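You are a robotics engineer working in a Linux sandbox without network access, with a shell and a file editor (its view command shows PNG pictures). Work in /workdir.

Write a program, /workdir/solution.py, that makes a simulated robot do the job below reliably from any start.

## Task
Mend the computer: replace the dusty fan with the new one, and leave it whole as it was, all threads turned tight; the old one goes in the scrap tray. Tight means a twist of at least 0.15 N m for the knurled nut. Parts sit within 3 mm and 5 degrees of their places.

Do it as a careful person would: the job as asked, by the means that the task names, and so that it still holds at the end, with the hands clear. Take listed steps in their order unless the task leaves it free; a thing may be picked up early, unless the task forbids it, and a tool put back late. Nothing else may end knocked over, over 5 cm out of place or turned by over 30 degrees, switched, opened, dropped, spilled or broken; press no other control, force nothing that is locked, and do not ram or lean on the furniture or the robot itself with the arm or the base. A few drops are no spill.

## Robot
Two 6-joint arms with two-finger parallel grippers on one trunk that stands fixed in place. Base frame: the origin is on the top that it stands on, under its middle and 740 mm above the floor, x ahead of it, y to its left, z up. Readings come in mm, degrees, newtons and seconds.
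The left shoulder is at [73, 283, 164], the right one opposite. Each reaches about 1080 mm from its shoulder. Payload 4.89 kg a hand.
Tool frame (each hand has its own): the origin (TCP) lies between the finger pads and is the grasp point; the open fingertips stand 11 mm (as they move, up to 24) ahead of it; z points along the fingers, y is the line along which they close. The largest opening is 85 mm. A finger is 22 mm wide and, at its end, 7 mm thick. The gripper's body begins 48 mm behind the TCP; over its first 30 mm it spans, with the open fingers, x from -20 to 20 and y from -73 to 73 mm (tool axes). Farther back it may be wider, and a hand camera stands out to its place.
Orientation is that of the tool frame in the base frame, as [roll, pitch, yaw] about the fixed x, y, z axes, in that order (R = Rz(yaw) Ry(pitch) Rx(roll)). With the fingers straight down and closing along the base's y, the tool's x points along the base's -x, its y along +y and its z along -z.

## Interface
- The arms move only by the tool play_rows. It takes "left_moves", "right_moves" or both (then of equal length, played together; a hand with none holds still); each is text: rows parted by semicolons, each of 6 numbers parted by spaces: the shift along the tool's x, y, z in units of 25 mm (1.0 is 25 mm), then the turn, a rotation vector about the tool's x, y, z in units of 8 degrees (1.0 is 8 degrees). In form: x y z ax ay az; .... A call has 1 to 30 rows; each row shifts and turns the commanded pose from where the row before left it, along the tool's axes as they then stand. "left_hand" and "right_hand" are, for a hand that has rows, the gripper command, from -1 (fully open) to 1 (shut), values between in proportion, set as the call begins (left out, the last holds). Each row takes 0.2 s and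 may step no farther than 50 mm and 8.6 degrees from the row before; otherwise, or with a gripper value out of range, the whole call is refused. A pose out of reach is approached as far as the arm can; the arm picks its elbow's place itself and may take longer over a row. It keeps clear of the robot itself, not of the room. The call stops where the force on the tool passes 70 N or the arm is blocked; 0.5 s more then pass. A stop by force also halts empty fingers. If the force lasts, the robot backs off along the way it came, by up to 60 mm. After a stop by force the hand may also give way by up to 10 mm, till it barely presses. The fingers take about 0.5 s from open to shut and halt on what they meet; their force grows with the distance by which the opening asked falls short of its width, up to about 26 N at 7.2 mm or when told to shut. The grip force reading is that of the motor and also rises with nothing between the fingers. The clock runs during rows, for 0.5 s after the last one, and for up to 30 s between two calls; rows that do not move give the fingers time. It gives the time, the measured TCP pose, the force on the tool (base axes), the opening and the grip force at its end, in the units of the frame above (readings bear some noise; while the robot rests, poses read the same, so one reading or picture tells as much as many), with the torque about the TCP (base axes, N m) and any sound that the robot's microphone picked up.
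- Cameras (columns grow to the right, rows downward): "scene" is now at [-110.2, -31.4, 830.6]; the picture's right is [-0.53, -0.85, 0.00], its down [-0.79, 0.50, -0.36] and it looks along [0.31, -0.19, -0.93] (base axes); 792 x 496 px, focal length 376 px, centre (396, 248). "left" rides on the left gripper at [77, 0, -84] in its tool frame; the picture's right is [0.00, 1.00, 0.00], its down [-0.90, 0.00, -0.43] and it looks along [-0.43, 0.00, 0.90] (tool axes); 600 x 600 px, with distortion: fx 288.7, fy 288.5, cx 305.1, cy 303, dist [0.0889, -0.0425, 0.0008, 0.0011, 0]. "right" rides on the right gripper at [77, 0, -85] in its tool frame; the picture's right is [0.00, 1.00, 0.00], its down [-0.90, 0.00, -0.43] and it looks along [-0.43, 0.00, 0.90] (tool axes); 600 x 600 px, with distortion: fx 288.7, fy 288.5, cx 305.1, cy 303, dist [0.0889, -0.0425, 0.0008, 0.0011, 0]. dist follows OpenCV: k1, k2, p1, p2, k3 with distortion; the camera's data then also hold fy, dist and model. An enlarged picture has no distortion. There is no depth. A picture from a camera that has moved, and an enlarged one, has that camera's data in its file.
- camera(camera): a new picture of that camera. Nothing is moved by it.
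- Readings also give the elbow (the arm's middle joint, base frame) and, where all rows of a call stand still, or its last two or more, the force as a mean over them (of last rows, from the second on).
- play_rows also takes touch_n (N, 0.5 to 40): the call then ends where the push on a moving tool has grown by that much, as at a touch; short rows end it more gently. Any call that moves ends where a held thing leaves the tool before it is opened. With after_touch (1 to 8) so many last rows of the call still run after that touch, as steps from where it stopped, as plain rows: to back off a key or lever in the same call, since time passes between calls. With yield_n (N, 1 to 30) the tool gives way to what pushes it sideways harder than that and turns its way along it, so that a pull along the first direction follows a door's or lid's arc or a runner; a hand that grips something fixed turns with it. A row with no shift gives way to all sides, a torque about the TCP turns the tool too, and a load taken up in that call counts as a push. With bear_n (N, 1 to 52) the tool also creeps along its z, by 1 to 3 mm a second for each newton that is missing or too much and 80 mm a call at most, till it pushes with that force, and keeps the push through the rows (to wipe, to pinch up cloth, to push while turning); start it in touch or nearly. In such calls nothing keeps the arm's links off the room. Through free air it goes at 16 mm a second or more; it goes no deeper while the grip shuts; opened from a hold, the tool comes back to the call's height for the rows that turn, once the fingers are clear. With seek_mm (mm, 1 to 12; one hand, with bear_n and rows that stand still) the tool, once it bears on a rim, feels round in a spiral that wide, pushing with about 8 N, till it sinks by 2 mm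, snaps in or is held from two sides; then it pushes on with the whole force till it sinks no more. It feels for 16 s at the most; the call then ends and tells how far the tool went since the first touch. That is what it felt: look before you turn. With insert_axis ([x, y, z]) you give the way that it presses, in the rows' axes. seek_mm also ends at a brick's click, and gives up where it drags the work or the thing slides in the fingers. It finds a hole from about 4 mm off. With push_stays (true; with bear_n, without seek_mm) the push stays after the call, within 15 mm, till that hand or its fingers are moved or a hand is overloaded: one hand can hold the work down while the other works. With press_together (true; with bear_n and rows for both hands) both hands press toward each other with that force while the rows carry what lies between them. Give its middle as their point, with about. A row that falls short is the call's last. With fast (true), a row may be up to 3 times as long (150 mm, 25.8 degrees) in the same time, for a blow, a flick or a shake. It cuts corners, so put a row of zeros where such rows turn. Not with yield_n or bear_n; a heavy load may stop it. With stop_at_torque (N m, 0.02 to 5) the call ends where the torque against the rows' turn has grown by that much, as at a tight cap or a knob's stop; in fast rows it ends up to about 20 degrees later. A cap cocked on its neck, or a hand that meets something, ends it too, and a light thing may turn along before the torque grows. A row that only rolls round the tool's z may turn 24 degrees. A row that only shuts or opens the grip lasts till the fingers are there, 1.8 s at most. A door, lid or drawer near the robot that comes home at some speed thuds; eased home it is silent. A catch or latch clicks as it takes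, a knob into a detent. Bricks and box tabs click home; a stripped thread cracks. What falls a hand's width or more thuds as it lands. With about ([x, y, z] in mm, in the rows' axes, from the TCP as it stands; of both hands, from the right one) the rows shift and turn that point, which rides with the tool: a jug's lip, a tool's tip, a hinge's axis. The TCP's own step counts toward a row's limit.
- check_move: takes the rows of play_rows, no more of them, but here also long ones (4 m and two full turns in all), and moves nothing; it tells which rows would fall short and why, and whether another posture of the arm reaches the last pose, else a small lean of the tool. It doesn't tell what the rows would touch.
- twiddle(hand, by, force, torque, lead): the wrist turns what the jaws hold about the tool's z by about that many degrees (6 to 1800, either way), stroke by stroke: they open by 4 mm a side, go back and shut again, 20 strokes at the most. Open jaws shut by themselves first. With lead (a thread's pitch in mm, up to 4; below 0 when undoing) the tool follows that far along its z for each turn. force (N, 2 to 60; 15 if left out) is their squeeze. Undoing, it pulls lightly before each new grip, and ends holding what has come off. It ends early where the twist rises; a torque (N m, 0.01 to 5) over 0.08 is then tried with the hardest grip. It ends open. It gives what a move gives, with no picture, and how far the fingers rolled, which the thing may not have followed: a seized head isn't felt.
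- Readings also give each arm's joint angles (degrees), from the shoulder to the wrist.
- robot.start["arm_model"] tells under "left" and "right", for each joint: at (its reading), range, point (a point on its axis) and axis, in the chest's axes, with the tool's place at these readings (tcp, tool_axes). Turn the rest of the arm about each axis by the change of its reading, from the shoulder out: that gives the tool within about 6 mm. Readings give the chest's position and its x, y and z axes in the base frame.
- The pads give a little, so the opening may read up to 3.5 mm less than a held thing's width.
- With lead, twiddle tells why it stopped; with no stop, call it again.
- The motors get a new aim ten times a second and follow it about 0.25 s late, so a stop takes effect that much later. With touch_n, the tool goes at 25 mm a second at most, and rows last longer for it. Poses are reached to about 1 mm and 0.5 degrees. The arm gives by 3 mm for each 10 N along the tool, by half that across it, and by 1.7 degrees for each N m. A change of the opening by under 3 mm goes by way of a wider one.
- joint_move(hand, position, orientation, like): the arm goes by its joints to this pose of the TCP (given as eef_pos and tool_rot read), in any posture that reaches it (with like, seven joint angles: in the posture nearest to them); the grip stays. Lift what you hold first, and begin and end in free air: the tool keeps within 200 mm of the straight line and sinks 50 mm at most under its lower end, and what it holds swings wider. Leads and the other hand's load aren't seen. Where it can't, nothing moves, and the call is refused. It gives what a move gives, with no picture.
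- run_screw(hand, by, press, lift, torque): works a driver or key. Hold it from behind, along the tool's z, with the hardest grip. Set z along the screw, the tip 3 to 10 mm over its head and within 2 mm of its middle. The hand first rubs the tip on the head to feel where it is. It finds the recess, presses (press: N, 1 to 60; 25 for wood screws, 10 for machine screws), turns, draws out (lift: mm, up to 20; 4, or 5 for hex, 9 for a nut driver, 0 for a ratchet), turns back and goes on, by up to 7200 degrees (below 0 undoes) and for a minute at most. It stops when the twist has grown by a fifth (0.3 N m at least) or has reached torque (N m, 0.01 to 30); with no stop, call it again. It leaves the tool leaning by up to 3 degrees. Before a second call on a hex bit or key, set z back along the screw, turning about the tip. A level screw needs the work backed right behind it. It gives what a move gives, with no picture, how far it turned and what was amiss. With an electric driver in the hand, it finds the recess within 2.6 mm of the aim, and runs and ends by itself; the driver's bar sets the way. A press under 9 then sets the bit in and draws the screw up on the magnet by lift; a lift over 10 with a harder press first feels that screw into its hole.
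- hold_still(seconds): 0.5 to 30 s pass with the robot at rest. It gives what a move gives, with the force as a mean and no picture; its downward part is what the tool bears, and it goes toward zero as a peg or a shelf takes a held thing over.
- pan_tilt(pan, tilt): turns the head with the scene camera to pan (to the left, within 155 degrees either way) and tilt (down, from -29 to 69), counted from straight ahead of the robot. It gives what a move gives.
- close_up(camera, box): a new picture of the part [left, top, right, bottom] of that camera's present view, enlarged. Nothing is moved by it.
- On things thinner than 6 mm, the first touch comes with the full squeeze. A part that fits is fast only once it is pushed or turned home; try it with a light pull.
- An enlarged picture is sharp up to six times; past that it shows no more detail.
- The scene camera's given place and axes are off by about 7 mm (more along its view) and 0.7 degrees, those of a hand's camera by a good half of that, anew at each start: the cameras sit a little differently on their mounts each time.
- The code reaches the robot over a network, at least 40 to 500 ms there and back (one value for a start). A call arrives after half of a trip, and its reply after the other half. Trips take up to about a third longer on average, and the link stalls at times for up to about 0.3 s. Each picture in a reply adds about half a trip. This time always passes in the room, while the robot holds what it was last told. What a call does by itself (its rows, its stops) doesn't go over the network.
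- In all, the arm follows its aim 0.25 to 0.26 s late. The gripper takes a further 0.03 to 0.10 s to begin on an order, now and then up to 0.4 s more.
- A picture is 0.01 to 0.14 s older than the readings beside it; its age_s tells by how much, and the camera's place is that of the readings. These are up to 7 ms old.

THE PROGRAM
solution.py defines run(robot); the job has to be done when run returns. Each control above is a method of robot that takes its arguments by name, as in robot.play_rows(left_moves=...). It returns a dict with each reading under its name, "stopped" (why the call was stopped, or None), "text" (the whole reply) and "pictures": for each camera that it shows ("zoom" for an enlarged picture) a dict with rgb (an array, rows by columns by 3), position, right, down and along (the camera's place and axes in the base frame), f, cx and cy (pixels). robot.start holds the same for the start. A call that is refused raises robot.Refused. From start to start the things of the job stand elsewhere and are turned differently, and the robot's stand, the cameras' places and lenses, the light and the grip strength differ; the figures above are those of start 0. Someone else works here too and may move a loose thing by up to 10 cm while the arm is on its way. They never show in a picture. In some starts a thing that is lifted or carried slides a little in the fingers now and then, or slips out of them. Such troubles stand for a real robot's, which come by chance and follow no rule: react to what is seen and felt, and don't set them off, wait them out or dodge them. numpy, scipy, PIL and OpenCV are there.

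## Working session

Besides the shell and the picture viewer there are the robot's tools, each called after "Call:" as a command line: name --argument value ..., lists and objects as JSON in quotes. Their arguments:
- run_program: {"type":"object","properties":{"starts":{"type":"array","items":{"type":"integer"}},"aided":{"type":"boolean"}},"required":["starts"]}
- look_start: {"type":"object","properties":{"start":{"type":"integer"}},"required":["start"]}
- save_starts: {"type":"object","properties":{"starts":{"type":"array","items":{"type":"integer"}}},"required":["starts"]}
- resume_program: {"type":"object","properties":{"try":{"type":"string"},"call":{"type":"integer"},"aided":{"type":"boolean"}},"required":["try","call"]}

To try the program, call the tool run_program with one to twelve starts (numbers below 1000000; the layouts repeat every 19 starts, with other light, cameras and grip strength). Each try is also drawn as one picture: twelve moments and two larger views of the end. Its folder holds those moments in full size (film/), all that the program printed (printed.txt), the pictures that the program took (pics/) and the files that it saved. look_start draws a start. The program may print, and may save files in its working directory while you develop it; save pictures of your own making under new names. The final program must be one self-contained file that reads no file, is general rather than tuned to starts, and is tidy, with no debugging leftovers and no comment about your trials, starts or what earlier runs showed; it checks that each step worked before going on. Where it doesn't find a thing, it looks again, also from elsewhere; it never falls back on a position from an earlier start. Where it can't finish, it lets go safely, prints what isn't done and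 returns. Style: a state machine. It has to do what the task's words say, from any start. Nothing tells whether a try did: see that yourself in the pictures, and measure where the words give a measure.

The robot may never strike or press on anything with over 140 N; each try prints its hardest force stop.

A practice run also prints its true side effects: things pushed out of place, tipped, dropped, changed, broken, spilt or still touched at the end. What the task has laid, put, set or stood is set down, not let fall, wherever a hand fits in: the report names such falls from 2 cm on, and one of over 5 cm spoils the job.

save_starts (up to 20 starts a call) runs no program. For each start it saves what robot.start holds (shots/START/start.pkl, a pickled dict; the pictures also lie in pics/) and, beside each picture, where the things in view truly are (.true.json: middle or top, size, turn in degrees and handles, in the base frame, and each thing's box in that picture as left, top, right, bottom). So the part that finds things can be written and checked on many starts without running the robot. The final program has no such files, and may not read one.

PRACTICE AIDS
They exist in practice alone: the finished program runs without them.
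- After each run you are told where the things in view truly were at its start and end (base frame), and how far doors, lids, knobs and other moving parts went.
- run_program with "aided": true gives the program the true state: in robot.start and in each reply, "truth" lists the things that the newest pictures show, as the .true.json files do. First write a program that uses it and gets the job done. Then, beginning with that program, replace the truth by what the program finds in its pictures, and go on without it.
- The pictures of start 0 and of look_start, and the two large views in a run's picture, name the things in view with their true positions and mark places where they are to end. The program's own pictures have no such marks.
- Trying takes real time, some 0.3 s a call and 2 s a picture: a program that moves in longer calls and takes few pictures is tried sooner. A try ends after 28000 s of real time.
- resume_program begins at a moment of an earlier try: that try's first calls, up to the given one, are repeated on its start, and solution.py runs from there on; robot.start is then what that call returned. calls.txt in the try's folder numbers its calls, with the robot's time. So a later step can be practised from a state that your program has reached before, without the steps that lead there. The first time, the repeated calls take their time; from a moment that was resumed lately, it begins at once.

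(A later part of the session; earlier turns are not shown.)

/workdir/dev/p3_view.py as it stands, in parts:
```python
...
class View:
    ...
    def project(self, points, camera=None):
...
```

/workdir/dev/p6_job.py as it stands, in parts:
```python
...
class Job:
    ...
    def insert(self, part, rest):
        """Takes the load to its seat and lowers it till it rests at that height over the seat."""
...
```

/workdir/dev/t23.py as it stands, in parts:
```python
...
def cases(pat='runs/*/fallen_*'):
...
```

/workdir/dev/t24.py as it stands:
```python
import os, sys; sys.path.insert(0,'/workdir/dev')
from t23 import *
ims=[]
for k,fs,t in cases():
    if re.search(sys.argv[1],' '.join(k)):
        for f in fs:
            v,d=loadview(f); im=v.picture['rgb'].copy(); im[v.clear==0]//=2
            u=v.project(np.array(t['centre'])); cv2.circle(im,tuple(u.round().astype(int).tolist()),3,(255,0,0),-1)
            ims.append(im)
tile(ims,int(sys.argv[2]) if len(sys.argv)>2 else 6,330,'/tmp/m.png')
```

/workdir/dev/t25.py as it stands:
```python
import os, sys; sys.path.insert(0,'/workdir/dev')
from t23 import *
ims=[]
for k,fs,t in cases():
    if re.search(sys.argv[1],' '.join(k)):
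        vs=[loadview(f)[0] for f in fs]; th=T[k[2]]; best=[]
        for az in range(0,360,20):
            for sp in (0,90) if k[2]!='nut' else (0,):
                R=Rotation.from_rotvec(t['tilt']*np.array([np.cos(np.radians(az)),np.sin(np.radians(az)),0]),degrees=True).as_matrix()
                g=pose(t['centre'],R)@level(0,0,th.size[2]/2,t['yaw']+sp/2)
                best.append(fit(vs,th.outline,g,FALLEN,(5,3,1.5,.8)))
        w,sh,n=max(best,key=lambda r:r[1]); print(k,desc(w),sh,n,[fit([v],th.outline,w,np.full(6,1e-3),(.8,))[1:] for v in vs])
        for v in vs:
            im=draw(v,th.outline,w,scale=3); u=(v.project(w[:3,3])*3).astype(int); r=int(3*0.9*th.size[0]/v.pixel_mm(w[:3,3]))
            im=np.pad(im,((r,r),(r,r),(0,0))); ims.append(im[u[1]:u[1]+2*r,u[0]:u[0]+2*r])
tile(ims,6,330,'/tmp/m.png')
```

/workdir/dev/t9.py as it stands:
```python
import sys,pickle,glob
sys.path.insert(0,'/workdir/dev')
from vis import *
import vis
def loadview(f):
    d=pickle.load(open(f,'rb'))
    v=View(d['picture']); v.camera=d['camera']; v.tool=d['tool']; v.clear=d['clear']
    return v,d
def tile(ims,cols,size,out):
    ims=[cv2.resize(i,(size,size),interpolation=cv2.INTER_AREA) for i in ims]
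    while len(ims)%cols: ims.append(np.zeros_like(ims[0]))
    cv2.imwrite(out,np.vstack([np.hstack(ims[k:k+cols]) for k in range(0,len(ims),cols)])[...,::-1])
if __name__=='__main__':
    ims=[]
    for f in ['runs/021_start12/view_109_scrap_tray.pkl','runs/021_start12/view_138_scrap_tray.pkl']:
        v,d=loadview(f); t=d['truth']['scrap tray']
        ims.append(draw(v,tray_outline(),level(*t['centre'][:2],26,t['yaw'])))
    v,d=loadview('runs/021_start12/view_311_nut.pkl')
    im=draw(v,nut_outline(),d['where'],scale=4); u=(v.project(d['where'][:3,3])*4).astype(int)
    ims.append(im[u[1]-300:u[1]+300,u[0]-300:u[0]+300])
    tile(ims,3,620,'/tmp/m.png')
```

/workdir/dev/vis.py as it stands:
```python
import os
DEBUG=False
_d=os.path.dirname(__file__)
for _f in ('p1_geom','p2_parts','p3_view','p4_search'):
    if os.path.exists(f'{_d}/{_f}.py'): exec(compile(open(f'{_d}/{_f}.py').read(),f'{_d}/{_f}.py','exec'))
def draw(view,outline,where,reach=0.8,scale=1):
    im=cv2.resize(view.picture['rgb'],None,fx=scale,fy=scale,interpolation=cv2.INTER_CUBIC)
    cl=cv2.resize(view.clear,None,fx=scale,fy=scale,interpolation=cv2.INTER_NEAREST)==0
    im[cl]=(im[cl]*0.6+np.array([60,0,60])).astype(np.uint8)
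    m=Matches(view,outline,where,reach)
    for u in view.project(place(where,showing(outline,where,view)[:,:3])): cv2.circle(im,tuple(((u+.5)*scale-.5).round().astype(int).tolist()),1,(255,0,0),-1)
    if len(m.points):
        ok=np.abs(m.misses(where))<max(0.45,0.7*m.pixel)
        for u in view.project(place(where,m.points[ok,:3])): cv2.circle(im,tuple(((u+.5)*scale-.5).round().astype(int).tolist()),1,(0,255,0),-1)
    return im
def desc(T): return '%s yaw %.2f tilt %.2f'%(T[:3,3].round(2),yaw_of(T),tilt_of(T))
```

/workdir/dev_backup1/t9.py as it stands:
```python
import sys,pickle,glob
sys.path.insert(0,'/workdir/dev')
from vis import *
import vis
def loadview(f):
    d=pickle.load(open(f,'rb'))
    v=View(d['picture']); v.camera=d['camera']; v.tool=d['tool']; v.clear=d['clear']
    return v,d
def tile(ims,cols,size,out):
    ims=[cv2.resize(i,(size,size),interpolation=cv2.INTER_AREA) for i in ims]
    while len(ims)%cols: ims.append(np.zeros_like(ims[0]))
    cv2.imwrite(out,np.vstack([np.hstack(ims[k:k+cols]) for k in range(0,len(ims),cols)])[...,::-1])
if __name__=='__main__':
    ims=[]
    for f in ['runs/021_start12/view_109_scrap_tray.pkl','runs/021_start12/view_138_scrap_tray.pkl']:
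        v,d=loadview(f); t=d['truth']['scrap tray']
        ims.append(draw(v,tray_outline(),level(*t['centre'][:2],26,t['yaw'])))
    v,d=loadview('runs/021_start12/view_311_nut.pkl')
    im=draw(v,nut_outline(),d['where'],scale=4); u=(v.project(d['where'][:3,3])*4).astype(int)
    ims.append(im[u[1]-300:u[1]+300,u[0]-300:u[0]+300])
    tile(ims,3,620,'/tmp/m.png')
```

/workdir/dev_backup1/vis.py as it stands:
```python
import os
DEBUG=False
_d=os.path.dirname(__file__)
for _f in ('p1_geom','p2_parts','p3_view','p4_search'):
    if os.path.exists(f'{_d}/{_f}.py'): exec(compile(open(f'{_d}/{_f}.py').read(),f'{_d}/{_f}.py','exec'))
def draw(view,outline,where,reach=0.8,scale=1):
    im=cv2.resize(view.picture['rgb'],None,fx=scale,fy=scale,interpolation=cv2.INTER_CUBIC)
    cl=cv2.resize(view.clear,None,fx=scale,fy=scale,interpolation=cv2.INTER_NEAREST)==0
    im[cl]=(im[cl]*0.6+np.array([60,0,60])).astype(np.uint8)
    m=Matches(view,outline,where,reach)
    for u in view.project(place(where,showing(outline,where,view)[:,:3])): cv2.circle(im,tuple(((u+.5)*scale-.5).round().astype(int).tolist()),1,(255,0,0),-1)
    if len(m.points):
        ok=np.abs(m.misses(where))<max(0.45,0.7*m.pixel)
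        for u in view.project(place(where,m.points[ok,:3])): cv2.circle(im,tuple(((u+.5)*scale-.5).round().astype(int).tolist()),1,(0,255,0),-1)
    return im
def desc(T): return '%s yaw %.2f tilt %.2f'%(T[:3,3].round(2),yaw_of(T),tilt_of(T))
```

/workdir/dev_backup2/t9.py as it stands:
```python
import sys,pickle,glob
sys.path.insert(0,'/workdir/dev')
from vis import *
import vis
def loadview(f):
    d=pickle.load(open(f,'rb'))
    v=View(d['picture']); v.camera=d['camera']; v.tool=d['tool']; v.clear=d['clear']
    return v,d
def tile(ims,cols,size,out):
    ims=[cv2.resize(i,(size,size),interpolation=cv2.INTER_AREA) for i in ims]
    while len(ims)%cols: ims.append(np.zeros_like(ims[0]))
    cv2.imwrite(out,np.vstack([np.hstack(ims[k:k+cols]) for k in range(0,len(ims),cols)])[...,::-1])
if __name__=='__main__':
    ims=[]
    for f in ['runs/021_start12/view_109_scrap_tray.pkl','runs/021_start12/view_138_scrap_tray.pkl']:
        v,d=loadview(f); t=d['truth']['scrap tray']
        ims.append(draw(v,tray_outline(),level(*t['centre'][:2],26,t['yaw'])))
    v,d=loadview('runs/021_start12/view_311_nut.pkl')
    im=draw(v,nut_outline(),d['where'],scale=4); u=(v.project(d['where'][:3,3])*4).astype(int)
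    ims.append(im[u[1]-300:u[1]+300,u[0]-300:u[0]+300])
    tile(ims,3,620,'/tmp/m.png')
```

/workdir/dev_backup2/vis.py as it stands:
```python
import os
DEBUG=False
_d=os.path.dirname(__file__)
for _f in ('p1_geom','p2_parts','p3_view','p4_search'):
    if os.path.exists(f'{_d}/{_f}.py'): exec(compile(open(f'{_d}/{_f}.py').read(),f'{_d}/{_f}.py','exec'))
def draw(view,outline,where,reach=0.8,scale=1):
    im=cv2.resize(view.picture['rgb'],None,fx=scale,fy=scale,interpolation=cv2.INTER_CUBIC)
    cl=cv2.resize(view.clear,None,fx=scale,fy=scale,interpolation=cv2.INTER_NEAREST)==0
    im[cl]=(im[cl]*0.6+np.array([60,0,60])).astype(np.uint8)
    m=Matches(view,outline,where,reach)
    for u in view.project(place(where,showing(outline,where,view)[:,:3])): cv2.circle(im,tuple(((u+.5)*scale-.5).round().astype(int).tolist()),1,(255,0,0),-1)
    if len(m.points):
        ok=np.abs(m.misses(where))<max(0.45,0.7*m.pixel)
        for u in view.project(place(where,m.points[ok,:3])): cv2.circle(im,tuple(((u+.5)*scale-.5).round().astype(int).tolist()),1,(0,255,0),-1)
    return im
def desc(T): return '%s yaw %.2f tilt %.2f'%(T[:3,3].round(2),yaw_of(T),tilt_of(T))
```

```bash
cd /workdir; awk '/== UNSCREW/{c++} c>=2' runs/029_start102/printed.txt | grep -E "==|rows13|touch_n': 4|see nut|DROP|Trying" | cut -c1-175 | sed -n '1,90p'
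```

```text
== UNSCREW after call 102 t=179
    see nut ok: [193.3 101.8  72.7] yaw -91.4 tilt 0.0 share 0.99 n 77 | true [193.0, 102.0, 65.0] 151.0 tilt 0
    see nut ok: [193.3 101.8  72.9] yaw -91.3 tilt 0.0 share 1.00 n 78 | true [193.0, 102.0, 65.0] 151.0 tilt 0
      #111 t=197 rows13  -> [193.2, 101.6, 86.4] [179.8, 0.4, -74.7] F[0.1, 0.1, 0.0] Tz-0.11 gap 24.4 j6 150 
      #112 t=198 rows6 {'touch_n': 4} -> [193.2, 101.6, 86.4] [179.8, 0.4, -74.7] F[1.1, 0.5, 0.2] Tz-0.02 gap 24.4 j6 150 ['stopped in row 2 (left hand): the force on the too
      #115 t=203 rows13  -> [192.9, 100.6, 86.9] [179.8, -0.4, -14.8] F[0.9, 0.3, -0.1] Tz0.00 gap 42.3 j6 -150 
    see nut ok: [192.9 101.6  72.6] yaw -91.4 tilt 0.0 share 0.97 n 78 | true [193.0, 102.0, 65.0] 152.0 tilt 0
      #120 t=210 rows13  -> [192.9, 101.7, 86.3] [-179.6, -0.1, -74.4] F[1.8, -0.9, 0.1] Tz-0.23 gap 24.3 j6 150 
      #121 t=211 rows6 {'touch_n': 4} -> [192.2, 101.9, 86.3] [-179.7, 0.0, -74.3] F[-2.9, -0.1, 0.8] Tz-0.04 gap 24.3 j6 150 ['stopped in row 3 (left hand): the force on the 
      #124 t=217 rows13  -> [193.2, 102.6, 86.3] [179.6, 0.3, -14.5] F[-0.7, 0.4, -0.4] Tz0.01 gap 42.4 j6 -150 
    see nut ok: [192.2 102.1  72.5] yaw -91.3 tilt 0.1 share 0.97 n 78 | true [192.0, 102.0, 65.0] 152.0 tilt 0
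      #131 t=226 rows13  -> [191.9, 102.5, 86.5] [180.0, -0.3, -74.7] F[-0.5, -0.1, 1.0] Tz-0.25 gap 24.5 j6 150 
      #132 t=227 rows6 {'touch_n': 4} -> [192.1, 102.4, 86.5] [180.0, -0.3, -74.5] F[1.2, 0.3, -1.0] Tz-0.04 gap 24.5 j6 150 ['stopped in row 3 (left hand): the force on the t
      #135 t=233 rows13  -> [191.8, 102.5, 86.4] [-179.8, 0.2, -14.4] F[0.7, 0.6, 0.9] Tz0.01 gap 42.4 j6 -150 
    see nut ok: [192.  101.8  72.9] yaw -91.5 tilt 0.0 share 0.99 n 78 | true [192.0, 102.0, 65.0] 152.0 tilt 0
      #141 t=241 rows13  -> [192.1, 102.1, 87.1] [179.9, 0.2, -74.5] F[0.6, 0.2, 0.5] Tz-0.22 gap 24.3 j6 150 
      #142 t=242 rows6 {'touch_n': 4} -> [191.9, 102.0, 87.1] [-180.0, 0.3, -74.3] F[0.2, 0.0, -0.3] Tz-0.07 gap 24.3 j6 150 ['stopped in row 2 (left hand): the force on the t
      #145 t=247 rows13  -> [191.6, 100.2, 86.6] [179.9, 0.3, -14.9] F[0.3, -0.4, -0.7] Tz0.01 gap 42.4 j6 -150 
    see nut ok: [191.6 102.   72.5] yaw -91.6 tilt 0.0 share 1.00 n 78 | true [192.0, 102.0, 65.0] 152.0 tilt 0
      #154 t=258 rows13  -> [191.6, 102.0, 85.3] [179.8, 0.0, -74.8] F[-0.1, 1.3, 1.2] Tz-0.22 gap 24.4 j6 150 
      #155 t=259 rows6 {'touch_n': 4} -> [191.5, 101.9, 85.3] [179.9, 0.0, -74.7] F[-0.1, 0.2, 0.2] Tz-0.08 gap 24.4 j6 150 ['stopped in row 3 (left hand): the force on the to
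      #158 t=265 rows13  -> [191.6, 102.6, 86.0] [179.9, -0.1, -14.6] F[0.0, -1.4, -0.3] Tz-0.02 gap 42.4 j6 -150 
    see nut ok: [191.3 102.1  72.7] yaw -91.7 tilt 0.0 share 1.00 n 78 | true [192.0, 102.0, 65.0] 152.0 tilt 0
      #163 t=272 rows13  -> [191.1, 102.3, 86.8] [-180.0, -0.1, -74.7] F[0.4, 0.8, 0.1] Tz-0.17 gap 24.3 j6 150 
      #164 t=273 rows6 {'touch_n': 4} -> [191.1, 102.3, 86.8] [-180.0, -0.1, -74.5] F[-0.3, -0.3, 0.8] Tz-0.08 gap 24.3 j6 150 ['stopped in row 3 (left hand): the force on the
      #167 t=279 rows13  -> [191.5, 101.9, 86.4] [-179.9, 0.2, -14.8] F[0.7, 0.2, -0.6] Tz0.01 gap 42.4 j6 -150 
    see nut ok: [191.  102.3  72.8] yaw -91.8 tilt 0.0 share 0.97 n 78 | true [191.0, 102.0, 65.0] 152.0 tilt 0
      #171 t=284 rows13  -> [190.8, 103.1, 87.0] [-179.9, -0.2, -74.8] F[-0.2, 0.5, 0.0] Tz-0.21 gap 24.3 j6 150 
      #172 t=286 rows6 {'touch_n': 4} -> [190.7, 103.0, 87.0] [-179.9, -0.2, -74.7] F[0.2, 0.2, -0.5] Tz-0.04 gap 24.3 j6 150 ['stopped in row 4 (left hand): the force on the 
      #175 t=292 rows13  -> [191.6, 102.6, 86.6] [-179.9, 0.2, -14.4] F[-0.1, 0.5, 0.0] Tz0.00 gap 42.4 j6 -150 
    see nut ok: [190.9 102.3  72.8] yaw -91.7 tilt 0.0 share 0.97 n 78 | true [191.0, 102.0, 65.0] 152.0 tilt 0
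      #180 t=299 rows13  -> [190.6, 103.0, 86.6] [-179.8, 0.0, -74.6] F[2.4, -0.3, 0.5] Tz-0.21 gap 24.4 j6 150 
      #181 t=300 rows6 {'touch_n': 4} -> [190.7, 103.0, 86.6] [-179.9, 0.1, -74.6] F[-0.4, -0.6, -0.5] Tz-0.02 gap 24.4 j6 150 ['stopped in row 2 (left hand): the force on the
      #184 t=306 rows13  -> [189.7, 102.5, 86.8] [-179.9, 0.2, -14.7] F[0.4, -0.6, 0.6] Tz0.01 gap 42.7 j6 -150 
    see nut ok: [190.3 102.3  72.6] yaw -91.8 tilt 0.0 share 0.99 n 78 | true [191.0, 102.0, 65.0] 152.0 tilt 0
      #193 t=317 rows13  -> [190.7, 101.4, 86.8] [179.9, 0.0, -74.5] F[0.7, 0.4, 0.6] Tz-0.26 gap 24.6 j6 150 
      #194 t=318 rows6 {'touch_n': 4} -> [190.7, 101.4, 86.8] [179.9, 0.0, -74.4] F[-0.5, 0.3, 0.9] Tz0.02 gap 24.6 j6 150 ['stopped in row 4 (left hand): the force on the too
      #197 t=324 rows13  -> [188.9, 103.0, 86.3] [-179.8, 0.0, -15.0] F[0.5, -0.3, 0.0] Tz-0.02 gap 42.5 j6 -150 
    see nut ok: [190.4 102.4  72.6] yaw -91.7 tilt 0.0 share 0.97 n 78 | true [191.0, 102.0, 65.0] 152.0 tilt 0
      #206 t=335 rows13  -> [190.4, 102.9, 86.4] [180.0, -0.2, -74.5] F[3.3, -0.5, 2.1] Tz-0.21 gap 24.4 j6 150 
      #207 t=336 rows6 {'touch_n': 4} -> [190.4, 102.9, 86.4] [179.9, -0.1, -74.5] F[0.3, -0.8, -0.1] Tz-0.03 gap 24.4 j6 150 ['stopped in row 3 (left hand): the force on the 
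      #208 t=337 rows7 {'touch_n': 4} -> [190.2, 102.8, 86.4] [179.9, -0.1, -74.5] F[0.2, -1.3, -0.4] Tz0.00 gap 24.4 j6 150 ['stopped in row 2 (left hand): the force on the t
      #211 t=343 rows13  -> [190.4, 102.5, 86.0] [-179.9, 0.0, -14.9] F[-0.9, 0.4, 0.0] Tz0.01 gap 42.3 j6 -150 
    see nut ok: [190.2 102.2  72.5] yaw -91.8 tilt 0.0 share 1.00 n 78 | true [190.0, 102.0, 65.0] 151.0 tilt 0
      #214 t=348 rows13  -> [191.0, 102.3, 86.0] [179.8, 0.2, -74.9] F[-0.3, -0.3, 2.1] Tz-0.15 gap 24.4 j6 150 
      #215 t=349 rows6 {'touch_n': 4} -> [190.9, 102.3, 86.0] [179.9, 0.2, -74.9] F[-0.7, 0.0, 0.4] Tz0.02 gap 24.4 j6 150 ['stopped in row 3 (left hand): the force on the too
      #216 t=350 rows7 {'touch_n': 4} -> [190.9, 102.3, 86.0] [179.8, 0.2, -74.9] F[-0.4, 0.8, 0.0] Tz-0.01 gap 24.4 j6 150 ['stopped in row 3 (left hand): the force on the to
      #219 t=356 rows13  -> [190.7, 102.1, 86.5] [-180.0, -0.1, -14.5] F[-0.3, -0.2, 0.8] Tz0.03 gap 42.6 j6 -150 
    see nut ok: [190.8 101.8  72.7] yaw -90.3 tilt 0.0 share 0.99 n 78 | true [191.0, 102.0, 65.0] 153.0 tilt 0
      #222 t=361 rows13  -> [190.6, 102.3, 87.2] [-179.9, 0.0, -74.7] F[0.0, -0.1, 1.3] Tz-0.08 gap 24.3 j6 150 
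      #223 t=362 rows6 {'touch_n': 4} -> [190.6, 102.3, 87.2] [-179.9, 0.1, -74.7] F[-0.4, 1.5, 0.2] Tz0.00 gap 24.3 j6 150 ['stopped in row 3 (left hand): the force on the to
Trying to unscrew the nut: the nut doesn't come off.
== UNSCREW after call 227 t=368
    see nut ok: [190.5 102.4  72.6] yaw -90.6 tilt 0.0 share 0.96 n 77 | true [191.0, 102.0, 65.0] 153.0 tilt 0
    see nut ok: [190.3 102.4  72.6] yaw -90.5 tilt 0.0 share 1.00 n 78 | true [191.0, 102.0, 65.0] 153.0 tilt 0
      #242 t=393 rows13  -> [190.4, 102.1, 86.4] [-179.9, -0.3, -74.7] F[-2.8, 0.0, 0.0] Tz-0.18 gap 24.4 j6 150 
      #243 t=394 rows6 {'touch_n': 4} -> [190.6, 102.1, 86.4] [179.8, -0.2, -74.5] F[-0.4, 0.2, -0.3] Tz0.02 gap 24.4 j6 150 ['stopped in row 3 (left hand): the force on the t
      #246 t=400 rows13  -> [189.9, 101.7, 85.6] [-180.0, -0.3, -15.0] F[0.7, 0.8, -0.4] Tz0.00 gap 42.5 j6 -150 
    see nut ok: [190.4 102.3  72.8] yaw -90.6 tilt 0.0 share 0.99 n 78 | true [190.0, 102.0, 65.0] 153.0 tilt 0
      #255 t=411 rows13  -> [190.5, 101.5, 87.4] [-179.7, 0.2, -74.9] F[1.1, -0.9, 0.0] Tz-0.11 gap 24.5 j6 150 
      #256 t=412 rows6 {'touch_n': 4} -> [190.6, 101.4, 87.4] [-179.7, 0.2, -74.8] F[-0.3, -0.2, 0.2] Tz0.02 gap 24.5 j6 150 ['stopped in row 3 (left hand): the force on the t
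      #259 t=417 rows13  -> [190.6, 101.7, 87.9] [179.8, -0.2, -15.1] F[-0.2, -0.3, -0.4] Tz0.03 gap 42.5 j6 -150 
    see nut ok: [190.4 102.   73. ] yaw -90.4 tilt 0.0 share 0.97 n 78 | true [190.0, 102.0, 65.0] 153.0 tilt 0
      #262 t=422 rows13  -> [190.5, 101.6, 87.5] [-179.8, -0.2, -75.0] F[4.3, -0.9, -1.2] Tz-0.15 gap 24.2 j6 150 
      #263 t=424 rows6 {'touch_n': 4} -> [190.5, 101.6, 87.5] [180.0, -0.2, -74.9] F[-0.2, -0.3, -0.3] Tz-0.01 gap 24.2 j6 150 ['stopped in row 3 (left hand): the force on the
      #266 t=429 rows13  -> [190.6, 101.3, 86.7] [-179.9, 0.2, -14.8] F[0.3, 0.0, -0.5] Tz0.01 gap 42.3 j6 -150 
    see nut ok: [189.9 102.2  72.7] yaw -90.4 tilt 0.0 share 1.00 n 78 | true [190.0, 102.0, 65.0] 153.0 tilt 0
      #271 t=436 rows13  -> [190.3, 101.5, 87.0] [-180.0, 0.1, -74.7] F[0.9, 0.0, -0.2] Tz-0.22 gap 24.3 j6 150 
      #272 t=437 rows6 {'touch_n': 4} -> [190.1, 101.5, 87.0] [-179.9, 0.0, -74.7] F[0.3, 1.8, -0.3] Tz-0.07 gap 24.3 j6 150 ['stopped in row 3 (left hand): the force on the t
      #275 t=443 rows13  -> [188.8, 101.5, 87.1] [-179.8, 0.0, -14.9] F[-0.2, -0.7, 0.3] Tz0.00 gap 42.7 j6 -150 
    see nut ok: [189.5 102.   72.7] yaw -90.5 tilt 0.0 share 0.96 n 78 | true [190.0, 102.0, 65.0] 153.0 tilt 0
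      #279 t=449 rows13  -> [189.9, 102.2, 87.4] [179.9, -0.1, -74.9] F[0.0, 0.9, -0.4] Tz-0.07 gap 24.4 j6 150 
      #280 t=450 rows6 {'touch_n': 4} -> [189.9, 102.2, 87.4] [179.9, -0.1, -74.8] F[-0.2, 0.1, -0.1] Tz0.02 gap 24.4 j6 150 ['stopped in row 3 (left hand): the force on the t
      #283 t=455 rows13  -> [189.8, 102.2, 87.0] [-179.7, 0.2, -15.1] F[-0.1, -0.7, 0.1] Tz0.01 gap 42.6 j6 -150 
    see nut ok: [189.6 102.1  72.6] yaw -90.6 tilt 0.0 share 0.97 n 78 | true [190.0, 102.0, 65.0] 153.0 tilt 0
      #286 t=460 rows13  -> [189.3, 103.4, 87.8] [-180.0, -0.1, -75.0] F[-0.9, -0.8, 0.2] Tz-0.12 gap 24.7 j6 150 
      #287 t=462 rows6 {'touch_n': 4} -> [189.3, 103.3, 87.8] [-179.9, -0.1, -74.9] F[-0.9, 0.6, 1.0] Tz0.02 gap 24.7 j6 150 ['stopped in row 3 (left hand): the force on the t
      #290 t=468 rows13  -> [190.5, 101.8, 86.7] [-179.8, 0.2, -15.0] F[0.6, 0.9, -0.4] Tz-0.02 gap 42.3 j6 -150 
    see nut ok: [189.6 102.3  72.7] yaw -90.7 tilt 0.0 share 0.99 n 78 | true [190.0, 102.0, 65.0] 153.0 tilt 0
      #294 t=474 rows13  -> [189.8, 101.3, 86.6] [-179.9, 0.1, -74.7] F[1.2, 0.1, -0.3] Tz-0.13 gap 24.6 j6 150 
      #295 t=475 rows6 {'touch_n': 4} -> [189.7, 101.4, 86.6] [-179.8, 0.1, -74.6] F[0.0, 0.1, -0.2] Tz-0.02 gap 24.6 j6 150 ['stopped in row 3 (left hand): the force on the t
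      #298 t=481 rows13  -> [189.6, 102.2, 87.2] [-179.8, 0.4, -14.9] F[0.1, -0.8, 1.6] Tz0.03 gap 42.6 j6 -150 
    see nut ok: [188.7 102.6  72.9] yaw -90.8 tilt 0.0 share 0.97 n 78 | true [189.0, 103.0, 65.0] 153.0 tilt 0
      #302 t=486 rows13  -> [188.9, 103.6, 87.2] [179.9, 0.0, -75.0] F[-1.1, -1.0, -0.4] Tz-0.12 gap 24.4 j6 150 
      #303 t=488 rows6 {'touch_n': 4} -> [188.9, 103.6, 87.2] [179.8, 0.1, -74.9] F[0.4, 0.1, 1.1] Tz0.00 gap 24.4 j6 150 ['stopped in row 2 (left hand): the force on the tool
      #306 t=493 rows13  -> [188.8, 102.1, 86.6] [-179.9, 0.0, -15.0] F[-0.6, 0.1, 0.7] Tz0.01 gap 42.4 j6 -150 
    see nut ok: [188.8 102.7  72.7] yaw -90.9 tilt 0.0 share 0.99 n 78 | true [189.0, 103.0, 65.0] 153.0 tilt 0
      #310 t=499 rows13  -> [188.8, 103.2, 86.9] [179.7, 0.1, -74.7] F[-3.5, 0.3, -0.7] Tz-0.21 gap 24.3 j6 150 
      #311 t=500 rows6 {'touch_n': 4} -> [188.8, 103.2, 86.9] [179.7, 0.1, -74.6] F[-0.9, 0.9, -1.1] Tz-0.03 gap 24.3 j6 150 ['stopped in row 3 (left hand): the force on the t
      #314 t=506 rows13  -> [189.4, 102.5, 87.0] [-179.9, 0.0, -14.9] F[-0.2, 0.3, -0.3] Tz0.00 gap 42.3 j6 -150 
```

```bash
cd /workdir; awk '/== UNSCREW/{c++} c==1' runs/029_start102/printed.txt | grep -E "==|rows13|touch_n': 4|see nut|DROP|Trying" | cut -c1-175 | sed -n '1,50p'
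```

```text
== UNSCREW after call 22 t=43
    see nut ok: [195.7 100.2  67.8] yaw -90.1 tilt 0.0 share 1.00 n 77 | true [196.0, 100.0, 60.0] -90.0 tilt 0
    see nut ok: [195.7  99.9  67.7] yaw -90.0 tilt 0.0 share 1.00 n 78 | true [196.0, 100.0, 60.0] -90.0 tilt 0
      #35 t=60 rows13  -> [195.7, 100.6, 82.3] [180.0, 0.3, -74.2] F[-4.1, 5.7, 4.5] Tz0.01 gap 24.0 j6 150 
      #37 t=66 rows13  -> [195.9, 99.5, 81.9] [179.8, 0.1, -14.8] F[0.7, -0.4, 0.0] Tz0.03 gap 42.1 j6 -150 
    see nut ok: [195.4 100.3  68.4] yaw -90.2 tilt 0.0 share 1.00 n 78 | true [196.0, 100.0, 61.0] -150.0 tilt 0
      #42 t=72 rows13  -> [195.2, 100.9, 83.7] [-180.0, 0.2, -74.3] F[0.1, 5.1, 2.4] Tz0.00 gap 24.1 j6 150 
      #44 t=78 rows13  -> [195.5, 99.7, 83.0] [-179.9, 0.2, -14.6] F[0.2, -0.4, -0.1] Tz-0.01 gap 42.5 j6 -150 
    see nut ok: [195.2 100.6  69.1] yaw -90.5 tilt 0.0 share 1.00 n 78 | true [195.0, 100.0, 61.0] 150.0 tilt 0
      #49 t=84 rows13  -> [194.7, 100.8, 84.0] [179.9, 0.0, -74.1] F[-0.2, 0.9, 3.7] Tz-0.02 gap 24.1 j6 150 
      #51 t=89 rows13  -> [195.0, 101.2, 82.2] [179.8, 0.2, -14.7] F[-0.4, 0.3, -0.1] Tz0.00 gap 41.8 j6 -151 
    see nut ok: [194.3 100.9  69.5] yaw -90.8 tilt 0.0 share 0.96 n 78 | true [195.0, 101.0, 62.0] 91.0 tilt 0
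      #56 t=96 rows13  -> [194.1, 101.3, 84.3] [-179.9, 0.1, -74.1] F[2.3, 1.0, 2.5] Tz-0.04 gap 24.1 j6 150 
      #58 t=101 rows13  -> [193.9, 100.6, 83.1] [180.0, 0.1, -14.5] F[1.5, 0.2, 0.8] Tz0.05 gap 42.5 j6 -150 
    see nut ok: [194.1 101.   70.9] yaw -90.9 tilt 0.0 share 1.00 n 78 | true [194.0, 101.0, 63.0] 31.0 tilt 0
      #63 t=108 rows13  -> [193.8, 101.1, 85.3] [-180.0, 0.1, -74.4] F[-0.2, -0.4, -1.7] Tz-0.06 gap 23.9 j6 150 
      #65 t=113 rows13  -> [193.8, 100.7, 84.9] [-179.8, 0.0, -14.7] F[-0.8, -0.6, 0.3] Tz0.01 gap 42.4 j6 -150 
    see nut ok: [193.7 100.9  71.2] yaw -91.0 tilt 0.0 share 0.97 n 78 | true [194.0, 101.0, 63.0] -30.0 tilt 0
      #68 t=118 rows13  -> [193.6, 100.9, 85.7] [-179.8, 0.0, -74.3] F[2.9, -0.3, 2.7] Tz-0.05 gap 24.2 j6 150 
      #70 t=122 rows13  -> [194.2, 100.9, 85.2] [-179.8, 0.2, -14.7] F[-0.2, 0.0, 0.4] Tz0.01 gap 42.5 j6 -150 
    see nut ok: [193.7 100.9  72. ] yaw -91.1 tilt 0.0 share 0.97 n 78 | true [194.0, 101.0, 64.0] -89.0 tilt 0
      #73 t=127 rows13  -> [194.0, 101.0, 86.0] [179.9, -0.3, -74.2] F[-1.1, -2.8, 2.8] Tz-0.04 gap 23.9 j6 150 
      #74 t=128 rows6 {'touch_n': 4} -> [194.0, 101.0, 86.0] [179.9, -0.3, -74.0] F[-0.7, -0.1, -0.4] Tz0.04 gap 23.9 j6 150 ['stopped in row 3 (left hand): the force on the t
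      #75 t=129 rows6 {'touch_n': 4} -> [193.8, 101.2, 86.0] [180.0, -0.2, -74.3] F[0.9, 0.2, 0.5] Tz0.05 gap 23.9 j6 150 ['stopped in row 2 (left hand): the force on the tool
      #78 t=135 rows13  -> [194.4, 100.4, 85.4] [-179.8, 0.1, -14.8] F[-0.5, -0.1, -0.3] Tz0.01 gap 41.8 j6 -150 
    see nut ok: [193.2 101.4  72.4] yaw -91.3 tilt 0.0 share 0.99 n 78 | true [194.0, 101.0, 65.0] -149.0 tilt 0
      #82 t=141 rows13  -> [193.5, 101.9, 85.9] [179.8, 0.1, -74.6] F[-0.8, -0.1, 0.1] Tz0.00 gap 24.0 j6 150 
      #83 t=143 rows6 {'touch_n': 4} -> [193.6, 101.4, 92.3] [179.8, 0.1, -74.8] F[0.0, 0.5, 0.4] Tz-0.03 gap 24.0 j6 150 
== STOW_NUT after call 83 t=143
DROP nut at [32.1  0.3 33.8]
Trying to put the nut aside: the nut has slipped out of the fingers.
== STOW_NUT after call 89 t=151
    see nut ok: [193.6 101.8  72.4] yaw 118.7 tilt 0.2 share 0.97 n 77 | true [193.0, 102.0, 65.0] 151.0 tilt 0
```

```bash
cd /workdir; awk '/== UNSCREW/{c++} c>=3' runs/029_start102/printed.txt | grep -E "==|rows13|touch_n': 4|see nut|DROP|Trying" | cut -c1-175 | sed -n '40,90p' | grep -B14 -A3 "== STOW_NUT" | head -40; grep -n "^#\?3[4-7][0-9] " runs/029_start102/calls.txt | head -3; sed -n 100,104p runs/029_start102/calls.txt | cut -c1-150
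```

```text
      #336 t=538 rows13  -> [189.2, 102.5, 86.2] [-180.0, 0.2, -15.0] F[0.0, 0.8, 0.0] Tz-0.01 gap 42.6 j6 -150 
    see nut ok: [188.1 103.7  72.8] yaw -91.2 tilt 0.0 share 0.97 n 78 | true [189.0, 104.0, 65.0] 152.0 tilt 0
      #345 t=549 rows13  -> [188.9, 103.9, 87.7] [-179.8, -0.1, -74.7] F[3.5, 0.5, 0.3] Tz-0.17 gap 24.4 j6 150 
      #346 t=550 rows6 {'touch_n': 4} -> [188.8, 103.9, 87.7] [-179.8, -0.1, -74.7] F[-0.1, -0.1, -0.1] Tz-0.01 gap 24.4 j6 150 ['stopped in row 2 (left hand): the force on th
Trying to unscrew the nut: the nut doesn't come off.
== UNSCREW after call 350 t=555
    see nut ok: [188.6 104.2  72.9] yaw -90.3 tilt 0.0 share 1.00 n 77 | true [189.0, 104.0, 65.0] 153.0 tilt 0
    see nut ok: [189.1 104.6  73.1] yaw -90.3 tilt 0.0 share 0.96 n 78 | true [189.0, 104.0, 65.0] 153.0 tilt 0
      #360 t=575 rows13  -> [188.9, 104.3, 85.9] [179.6, 0.0, -74.6] F[-3.8, -0.7, -0.1] Tz-0.18 gap 24.5 j6 150 
      #361 t=577 rows6 {'touch_n': 4} -> [189.0, 104.3, 86.1] [179.8, 0.0, -74.7] F[-0.6, 0.5, 0.3] Tz0.03 gap 24.5 j6 150 ['stopped in row 4 (left hand): the force on the too
      #364 t=582 rows13  -> [189.0, 104.2, 85.2] [-179.8, 0.0, -14.6] F[0.4, 0.0, 0.0] Tz-0.01 gap 42.6 j6 -150 
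    see nut ok: [188.9 103.7  73. ] yaw -90.2 tilt 0.0 share 0.97 n 78 | true [189.0, 104.0, 65.0] 153.0 tilt 0
      #368 t=588 rows13  -> [189.2, 103.8, 86.2] [-179.9, 0.3, -74.5] F[-0.7, -0.1, 0.4] Tz-0.02 gap 24.3 j6 150 
      #369 t=590 rows6 {'touch_n': 4} -> [189.5, 103.2, 93.5] [-179.9, 0.3, -74.5] F[-0.2, 0.4, 0.3] Tz0.01 gap 24.3 j6 150 
== STOW_NUT after call 369 t=590
DROP nut at [31.6 58.3 19.2]
Trying to put the nut aside: the nut has slipped out of the fingers.
== STOW_NUT after call 375 t=599
Trying to put the nut aside: the fingers find no room beside the nut.
== STOW_NUT after call 395 t=652
Trying to put the nut aside: the fingers find no room beside the nut.
== STOW_NUT after call 415 t=721
Trying to put the nut aside: the fingers have missed the nut.
== STOW_NUT after call 440 t=796
Trying to put the nut aside: the fingers have missed the nut.
== STOW_NUT after call 464 t=864
    see nut NO: [157.6 204.1  11.4] yaw -0.1 tilt 0.0 share 0.38 n 68 | true [229.0, 106.0, 33.0] 77.0 tilt 90
    see nut NO: [249.4 193.7  20.7] yaw 0.0 tilt 0.0 share 0.32 n 77 | true [229.0, 106.0, 33.0] 77.0 tilt 90
    see nut NO: [273.7  86.4  22. ] yaw 0.0 tilt 0.0 share 0.36 n 78 | true [229.0, 106.0, 33.0] 77.0 tilt 90
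340:340 520.9 s play_rows
341:341 521.9 s play_rows
342:342 522.9 s play_rows
100 153.0 s check_move
101 159.8 s play_rows
102 161.6 s play_rows
103 161.7 s close_up
104 161.9 s check_move
```

```bash
cd /workdir; awk '$2>189 && $2<204' runs/029_start102/calls.txt; cp solution.py /tmp/sol_keep.py; cat > solution.py <<'EOF'
def run(robot):
    def go(label, rows, **o):
        r = robot.play_rows(left_moves='; '.join(rows), **o)
        t = [x for x in (r.get('truth') or []) if x['name'] == 'knurled nut']
        print(label, r['left_eef_pos'], r['left_tool_rot'], r['left_ft_force'], r['left_ft_torque'], r['left_finger_gap'], r['stopped'], t and (t[0]['centre'], t[0]['yaw']))
        return r
    def see():
        r = robot.camera(camera='left')
        print('   nut', [(x['centre'], x['yaw']) for x in r['truth'] if x['name'] == 'knurled nut'])
    see()
    go('in', ['0 0 0 0 0 2.5'] * 6); see()
    go('out', ['0 0 0 0 0 -2.5'] * 6); see()
    r = go('pull', ['0 0 -0.04 0 0 0'] * 6, touch_n=4); see()
    if r['stopped']:
        go('in', ['0 0 0 0 0 2.5'] * 14); see()
        go('out', ['0 0 0 0 0 -2.5'] * 14); see()
        r = go('pull', ['0 0 -0.04 0 0 0'] * 6, touch_n=4); see()
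    if r['stopped']:
        r = go('pull', ['0 0 -0.04 0 0 0'] * 6, touch_n=12); see()
EOF
```

```text
121 190.9 s play_rows
122 191.0 s close_up
123 192.2 s play_rows
124 193.6 s play_rows
125 196.8 s play_rows
126 197.8 s play_rows
127 198.8 s play_rows
128 200.2 s play_rows
129 203.4 s play_rows
130 203.5 s close_up
```

Call:
resume_program --try "029_start102" --call 127 --aided true

```text
start 102: the program ran to its end; ended at 205 s after 7 calls; force stops 0; side effects: pc nut is still touched; picture: runs/030_start102/film.png
truly, at the start (base frame, mm): fan middle [240.0, -27.0, 18.0], turned -9.0 degrees; air duct middle [196.0, 132.0, 46.0], turned -90.0 degrees; knurled nut middle [196.0, 100.0, 60.0], turned -90.0 degrees; dusty fan middle [196.0, 160.0, 43.0], turned -90.0 degrees; scrap tray top [194.0, -225.0, 4.0], turned -91.0 degrees; computer leaflet middle [556.0, 515.0, 133.0], turned -90.0 degrees; vice screw bar middle [790.0, 125.0, 106.0], turned to 0.0 degrees (shut 0.0, open 200.0); vice jaw middle [790.0, 199.0, 130.0], slid to -0.0 (shut 0.0, open 80.0); red patch lead middle [320.0, 530.0, 2.0]
truly, at the end (base frame, mm): fan middle [240.0, -27.0, 18.0], turned -9.0 degrees; air duct middle [194.0, 134.0, 46.0], turned -91.0 degrees; knurled nut middle [193.0, 101.0, 70.0], turned 152.0 degrees; dusty fan middle [194.0, 161.0, 43.0], turned -91.0 degrees; scrap tray top [194.0, -225.0, 4.0], turned -91.0 degrees; class computer middle [212.0, 131.0, 37.0], turned -91.0 degrees; repair board middle [249.0, 70.0, 5.0], turned -90.0 degrees; scrap tray middle [194.0, -225.0, 13.0], turned -91.0 degrees; red banana plug middle [170.0, 510.0, 6.0], turned 94.0 degrees
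truly, parts that move: vice screw bar turns from 0 (shut) to 200 (open) degrees: 0 at the start, 0 to 0 on the way, 0 at the end; vice jaw slides from 0 (shut) to 80 (open) mm: -0 at the start, -0 to -0 on the way, -0 at the end
   nut [([193.0, 102.0, 65.0], 152.0)]
in [192.9, 101.6, 86.3] [-179.9, 0.4, 165.4] [2.2, 3.9, 0.2] [-0.09, 0.01, 0.04] 24.3 None ([193.0, 102.0, 65.0], 32.0)
   nut [([193.0, 102.0, 65.0], 32.0)]
out [192.8, 101.1, 86.6] [-179.7, 0.2, -74.4] [0.4, 3.9, 0.5] [0.11, 0.04, 0.0] 24.3 None ([193.0, 101.0, 65.0], 152.0)
   nut [([193.0, 101.0, 65.0], 152.0)]
pull [192.7, 100.7, 91.7] [-179.7, 0.2, -74.3] [-0.1, 4.4, -1.3] [0.06, -0.01, 0.01] 24.3 None ([193.0, 101.0, 70.0], 152.0)
   nut [([193.0, 101.0, 70.0], 152.0)]
```

```bash
cd /workdir; cp /tmp/sol_keep.py solution.py; cat dev/t23.py; OMP_NUM_THREADS=1 python3 dev/t24.py "029_start102 (384|448)" 4
```

```text
import os, sys; sys.path.insert(0,'/workdir/dev')
from t9 import *
import re,collections,time
cv2.setNumThreads(1)
np.set_printoptions(suppress=True,precision=1,linewidth=200)
N = {'nut': 'knurled nut', 'duct': 'air duct', 'dusty_fan': 'dusty fan', 'new_fan': 'fan'}
T={'nut':Thing('nut', nut_outline(), looks_like_nut, (25, 25, 14), 0, least_share=0.7),
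   'duct':Thing('duct', duct_outline(), looks_like_duct, (113, 57, 14), 360, rolls=72),
   'dusty_fan':Thing('dusty fan', fan_outline(0), looks_like_dusty_fan,(50,50,15),90),
   'new_fan':Thing('new fan', fan_outline(-1), looks_like_new_fan,(50,50,15),90)}
def cases(pat='runs/*/fallen_*'):
    g=collections.OrderedDict()
    for f in sorted(glob.glob(pat)):
        m=re.match(r'runs/(.*)/fallen_(\d{3})(\d?)_(.*).pkl',f)
        g.setdefault((m[1],m[2],m[4]),[]).append(f)
    seen=set()
    for k,fs in g.items():
        d=pickle.load(open(fs[0],'rb')); t=d['truth'].get(N[k[2]])
        key=(k[0],k[2],tuple(round(x/10) for x in t['centre']) if t else None)
        if key in seen or len(fs)<3: continue
        seen.add(key); yield k,fs,t
if __name__=='__main__':
    part,n=int(sys.argv[1]),int(sys.argv[2]); sel=sys.argv[3] if len(sys.argv)>3 else ''
    vis.DEBUG=bool(os.environ.get('D'))
    for k,fs,t in [c for c in cases() if re.search(sel,' '.join(c[0]))][part::n]:
        vs=[loadview(f) for f in fs]; around=level(*vs[0][1]['where'][:2,3],35); t0=time.time()
        w=detect_fallen([v for v,_ in vs],T[k[2]],around,80)
        if w is None: print(*k,'NONE',t['centre'],t['tilt'],'%.0fs'%(time.time()-t0),flush=True); continue
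        c=place(w,(0,0,-T[k[2]].size[2]/2)); sh=fit([v for v,_ in vs],T[k[2]].outline,w,FALLEN,(0.8,))[1]
        ok=np.linalg.norm(c-t['centre'])<3 and abs(tilt_of(w)-t['tilt'])<4
        print(*k,'ok ' if ok else 'BAD',c-t['centre'],'tilt %.0f/%d share %.2f'%(tilt_of(w),t['tilt'],sh),'%.0fs'%(time.time()-t0),flush=True)
```

```bash
cd /workdir; cat > dev/t33.py <<'EOF'
import os, sys; sys.path.insert(0,'/workdir/dev')
from t9 import *
ims=[]
for n in sys.argv[2:]:
    for f in sorted(glob.glob('runs/%s/fallen_%s?_*'%(sys.argv[1],n))):
        v,d=loadview(f); im=v.picture['rgb'].copy(); im[v.clear==0]//=2
        t=d['truth']['knurled nut']; u=v.project(np.array(t['centre'])).round().astype(int); r=90
        im=np.pad(im,((r,r),(r,r),(0,0))); ims.append(im[u[1]:u[1]+2*r,u[0]:u[0]+2*r])
tile(ims,4,360,'/tmp/m.png')
EOF
python3 dev/t33.py 029_start102 384 448
```

```text
(no output)
```

View /tmp/m.png

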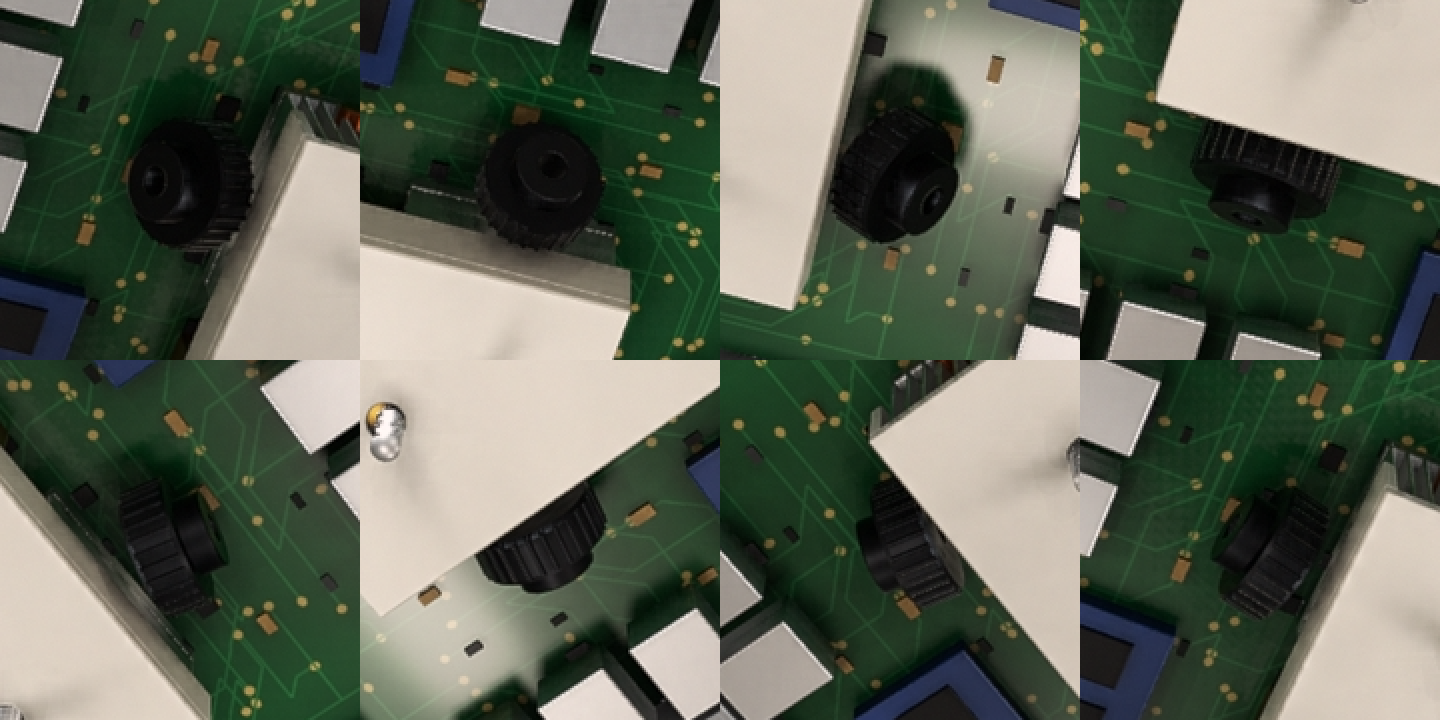

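```bash
cd /workdir; sed -i 's/key=(k\[0\],k\[2\],tuple(round(x\/10) for x in t\[.centre.\]) if t else None)/key=(k[0],k[2],(*(round(x\/10) for x in t["centre"]),round(t["tilt"]\/10)) if t else None)/' dev/t23.py; OMP_NUM_THREADS=1 python3 dev/t25.py "029_start102 448"; python3 - <<'EOF'
import sys; sys.path.insert(0,'/workdir/dev')
from t23 import *
for k,fs,t in cases():
    if k[2]=='nut': print(k,t['centre'],t['tilt'])
EOF
```

```text
('029_start102', '448', 'nut') [232.3 111.9  33.7] yaw 144.10 tilt 90.58 0.7125382262996942 327 [(np.float64(0.5697674418604651), 86), (np.float64(0.375), 40), (np.float64(0.45652173913043476), 92), (np.float64(0.6363636363636364), 77)]
('025_start100', '088', 'nut') [194.0, 95.0, 28.0] 0
('025_start101', '108', 'nut') [195.0, 50.0, 65.0] 0
('025_start101', '185', 'nut') [194.0, 50.0, 65.0] 0
('025_start102', '091', 'nut') [246.0, 92.0, 28.0] 0
('025_start112', '357', 'nut') [412.0, 32.0, 7.0] 0
('025_start112', '390', 'nut') [251.0, 6.0, 28.0] 180
('025_start117', '386', 'nut') [308.0, 11.0, 23.0] 90
('026_start100', '102', 'nut') [144.0, 101.0, 65.0] 0
('026_start100', '214', 'nut') [202.0, 111.0, 31.0] 34
('026_start101', '039', 'nut') [196.0, 50.0, 60.0] 0
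('026_start102', '097', 'nut') [194.0, 102.0, 65.0] 0
('026_start102', '122', 'nut') [236.0, 114.0, 35.0] 123
('026_start112', '333', 'nut') [413.0, 31.0, 7.0] 0
('026_start117', '298', 'nut') [322.0, 14.0, 17.0] 180
('026_start117', '335', 'nut') [194.0, 0.0, 60.0] 180
('026_start117', '470', 'nut') [195.0, 0.0, 60.0] 180
('027_start123', '103', 'nut') [462.0, 129.0, 7.0] 0
('027_start125', '102', 'nut') [379.0, 120.0, 9.0] 21
('028_start120', '111', 'nut') [423.0, 88.0, 13.0] 90
('028_start120', '349', 'nut') [423.0, 84.0, 7.0] 180
('028_start120', '379', 'nut') [424.0, 82.0, 12.0] 90
('028_start120', '426', 'nut') [400.0, 75.0, 7.0] 0
('028_start121', '105', 'nut') [434.0, 138.0, 13.0] 90
('028_start121', '351', 'nut') [436.0, 129.0, 7.0] 180
('028_start121', '375', 'nut') [439.0, 129.0, 13.0] 90
('028_start121', '429', 'nut') [434.0, 130.0, 7.0] 0
('029_start100', '094', 'nut') [158.0, 97.0, 60.0] 180
('029_start100', '116', 'nut') [158.0, 59.0, 28.0] 0
('029_start102', '098', 'nut') [193.0, 102.0, 65.0] 0
('029_start102', '384', 'nut') [229.0, 101.0, 35.0] 121
('029_start102', '448', 'nut') [229.0, 106.0, 33.0] 90
('029_start103', '371', 'nut') [321.0, 212.0, 23.0] 90
('029_start103', '453', 'nut') [448.0, 115.0, 7.0] 180
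('029_start103', '476', 'nut') [427.0, 134.0, 13.0] 90
('029_start103', '501', 'nut') [429.0, 145.0, 12.0] 90
('029_start103', '525', 'nut') [424.0, 132.0, 7.0] 0
('029_start112', '371', 'nut') [282.0, 13.0, 41.0] 6
('029_start112', '403', 'nut') [252.0, 9.0, 28.0] 0
('029_start112', '457', 'nut') [414.0, 25.0, 7.0] 0
('029_start117', '285', 'nut') [298.0, 13.0, 23.0] 90
('029_start117', '420', 'nut') [428.0, 32.0, 7.0] 0
('029_start126', '097', 'nut') [420.0, 133.0, 7.0] 0
```

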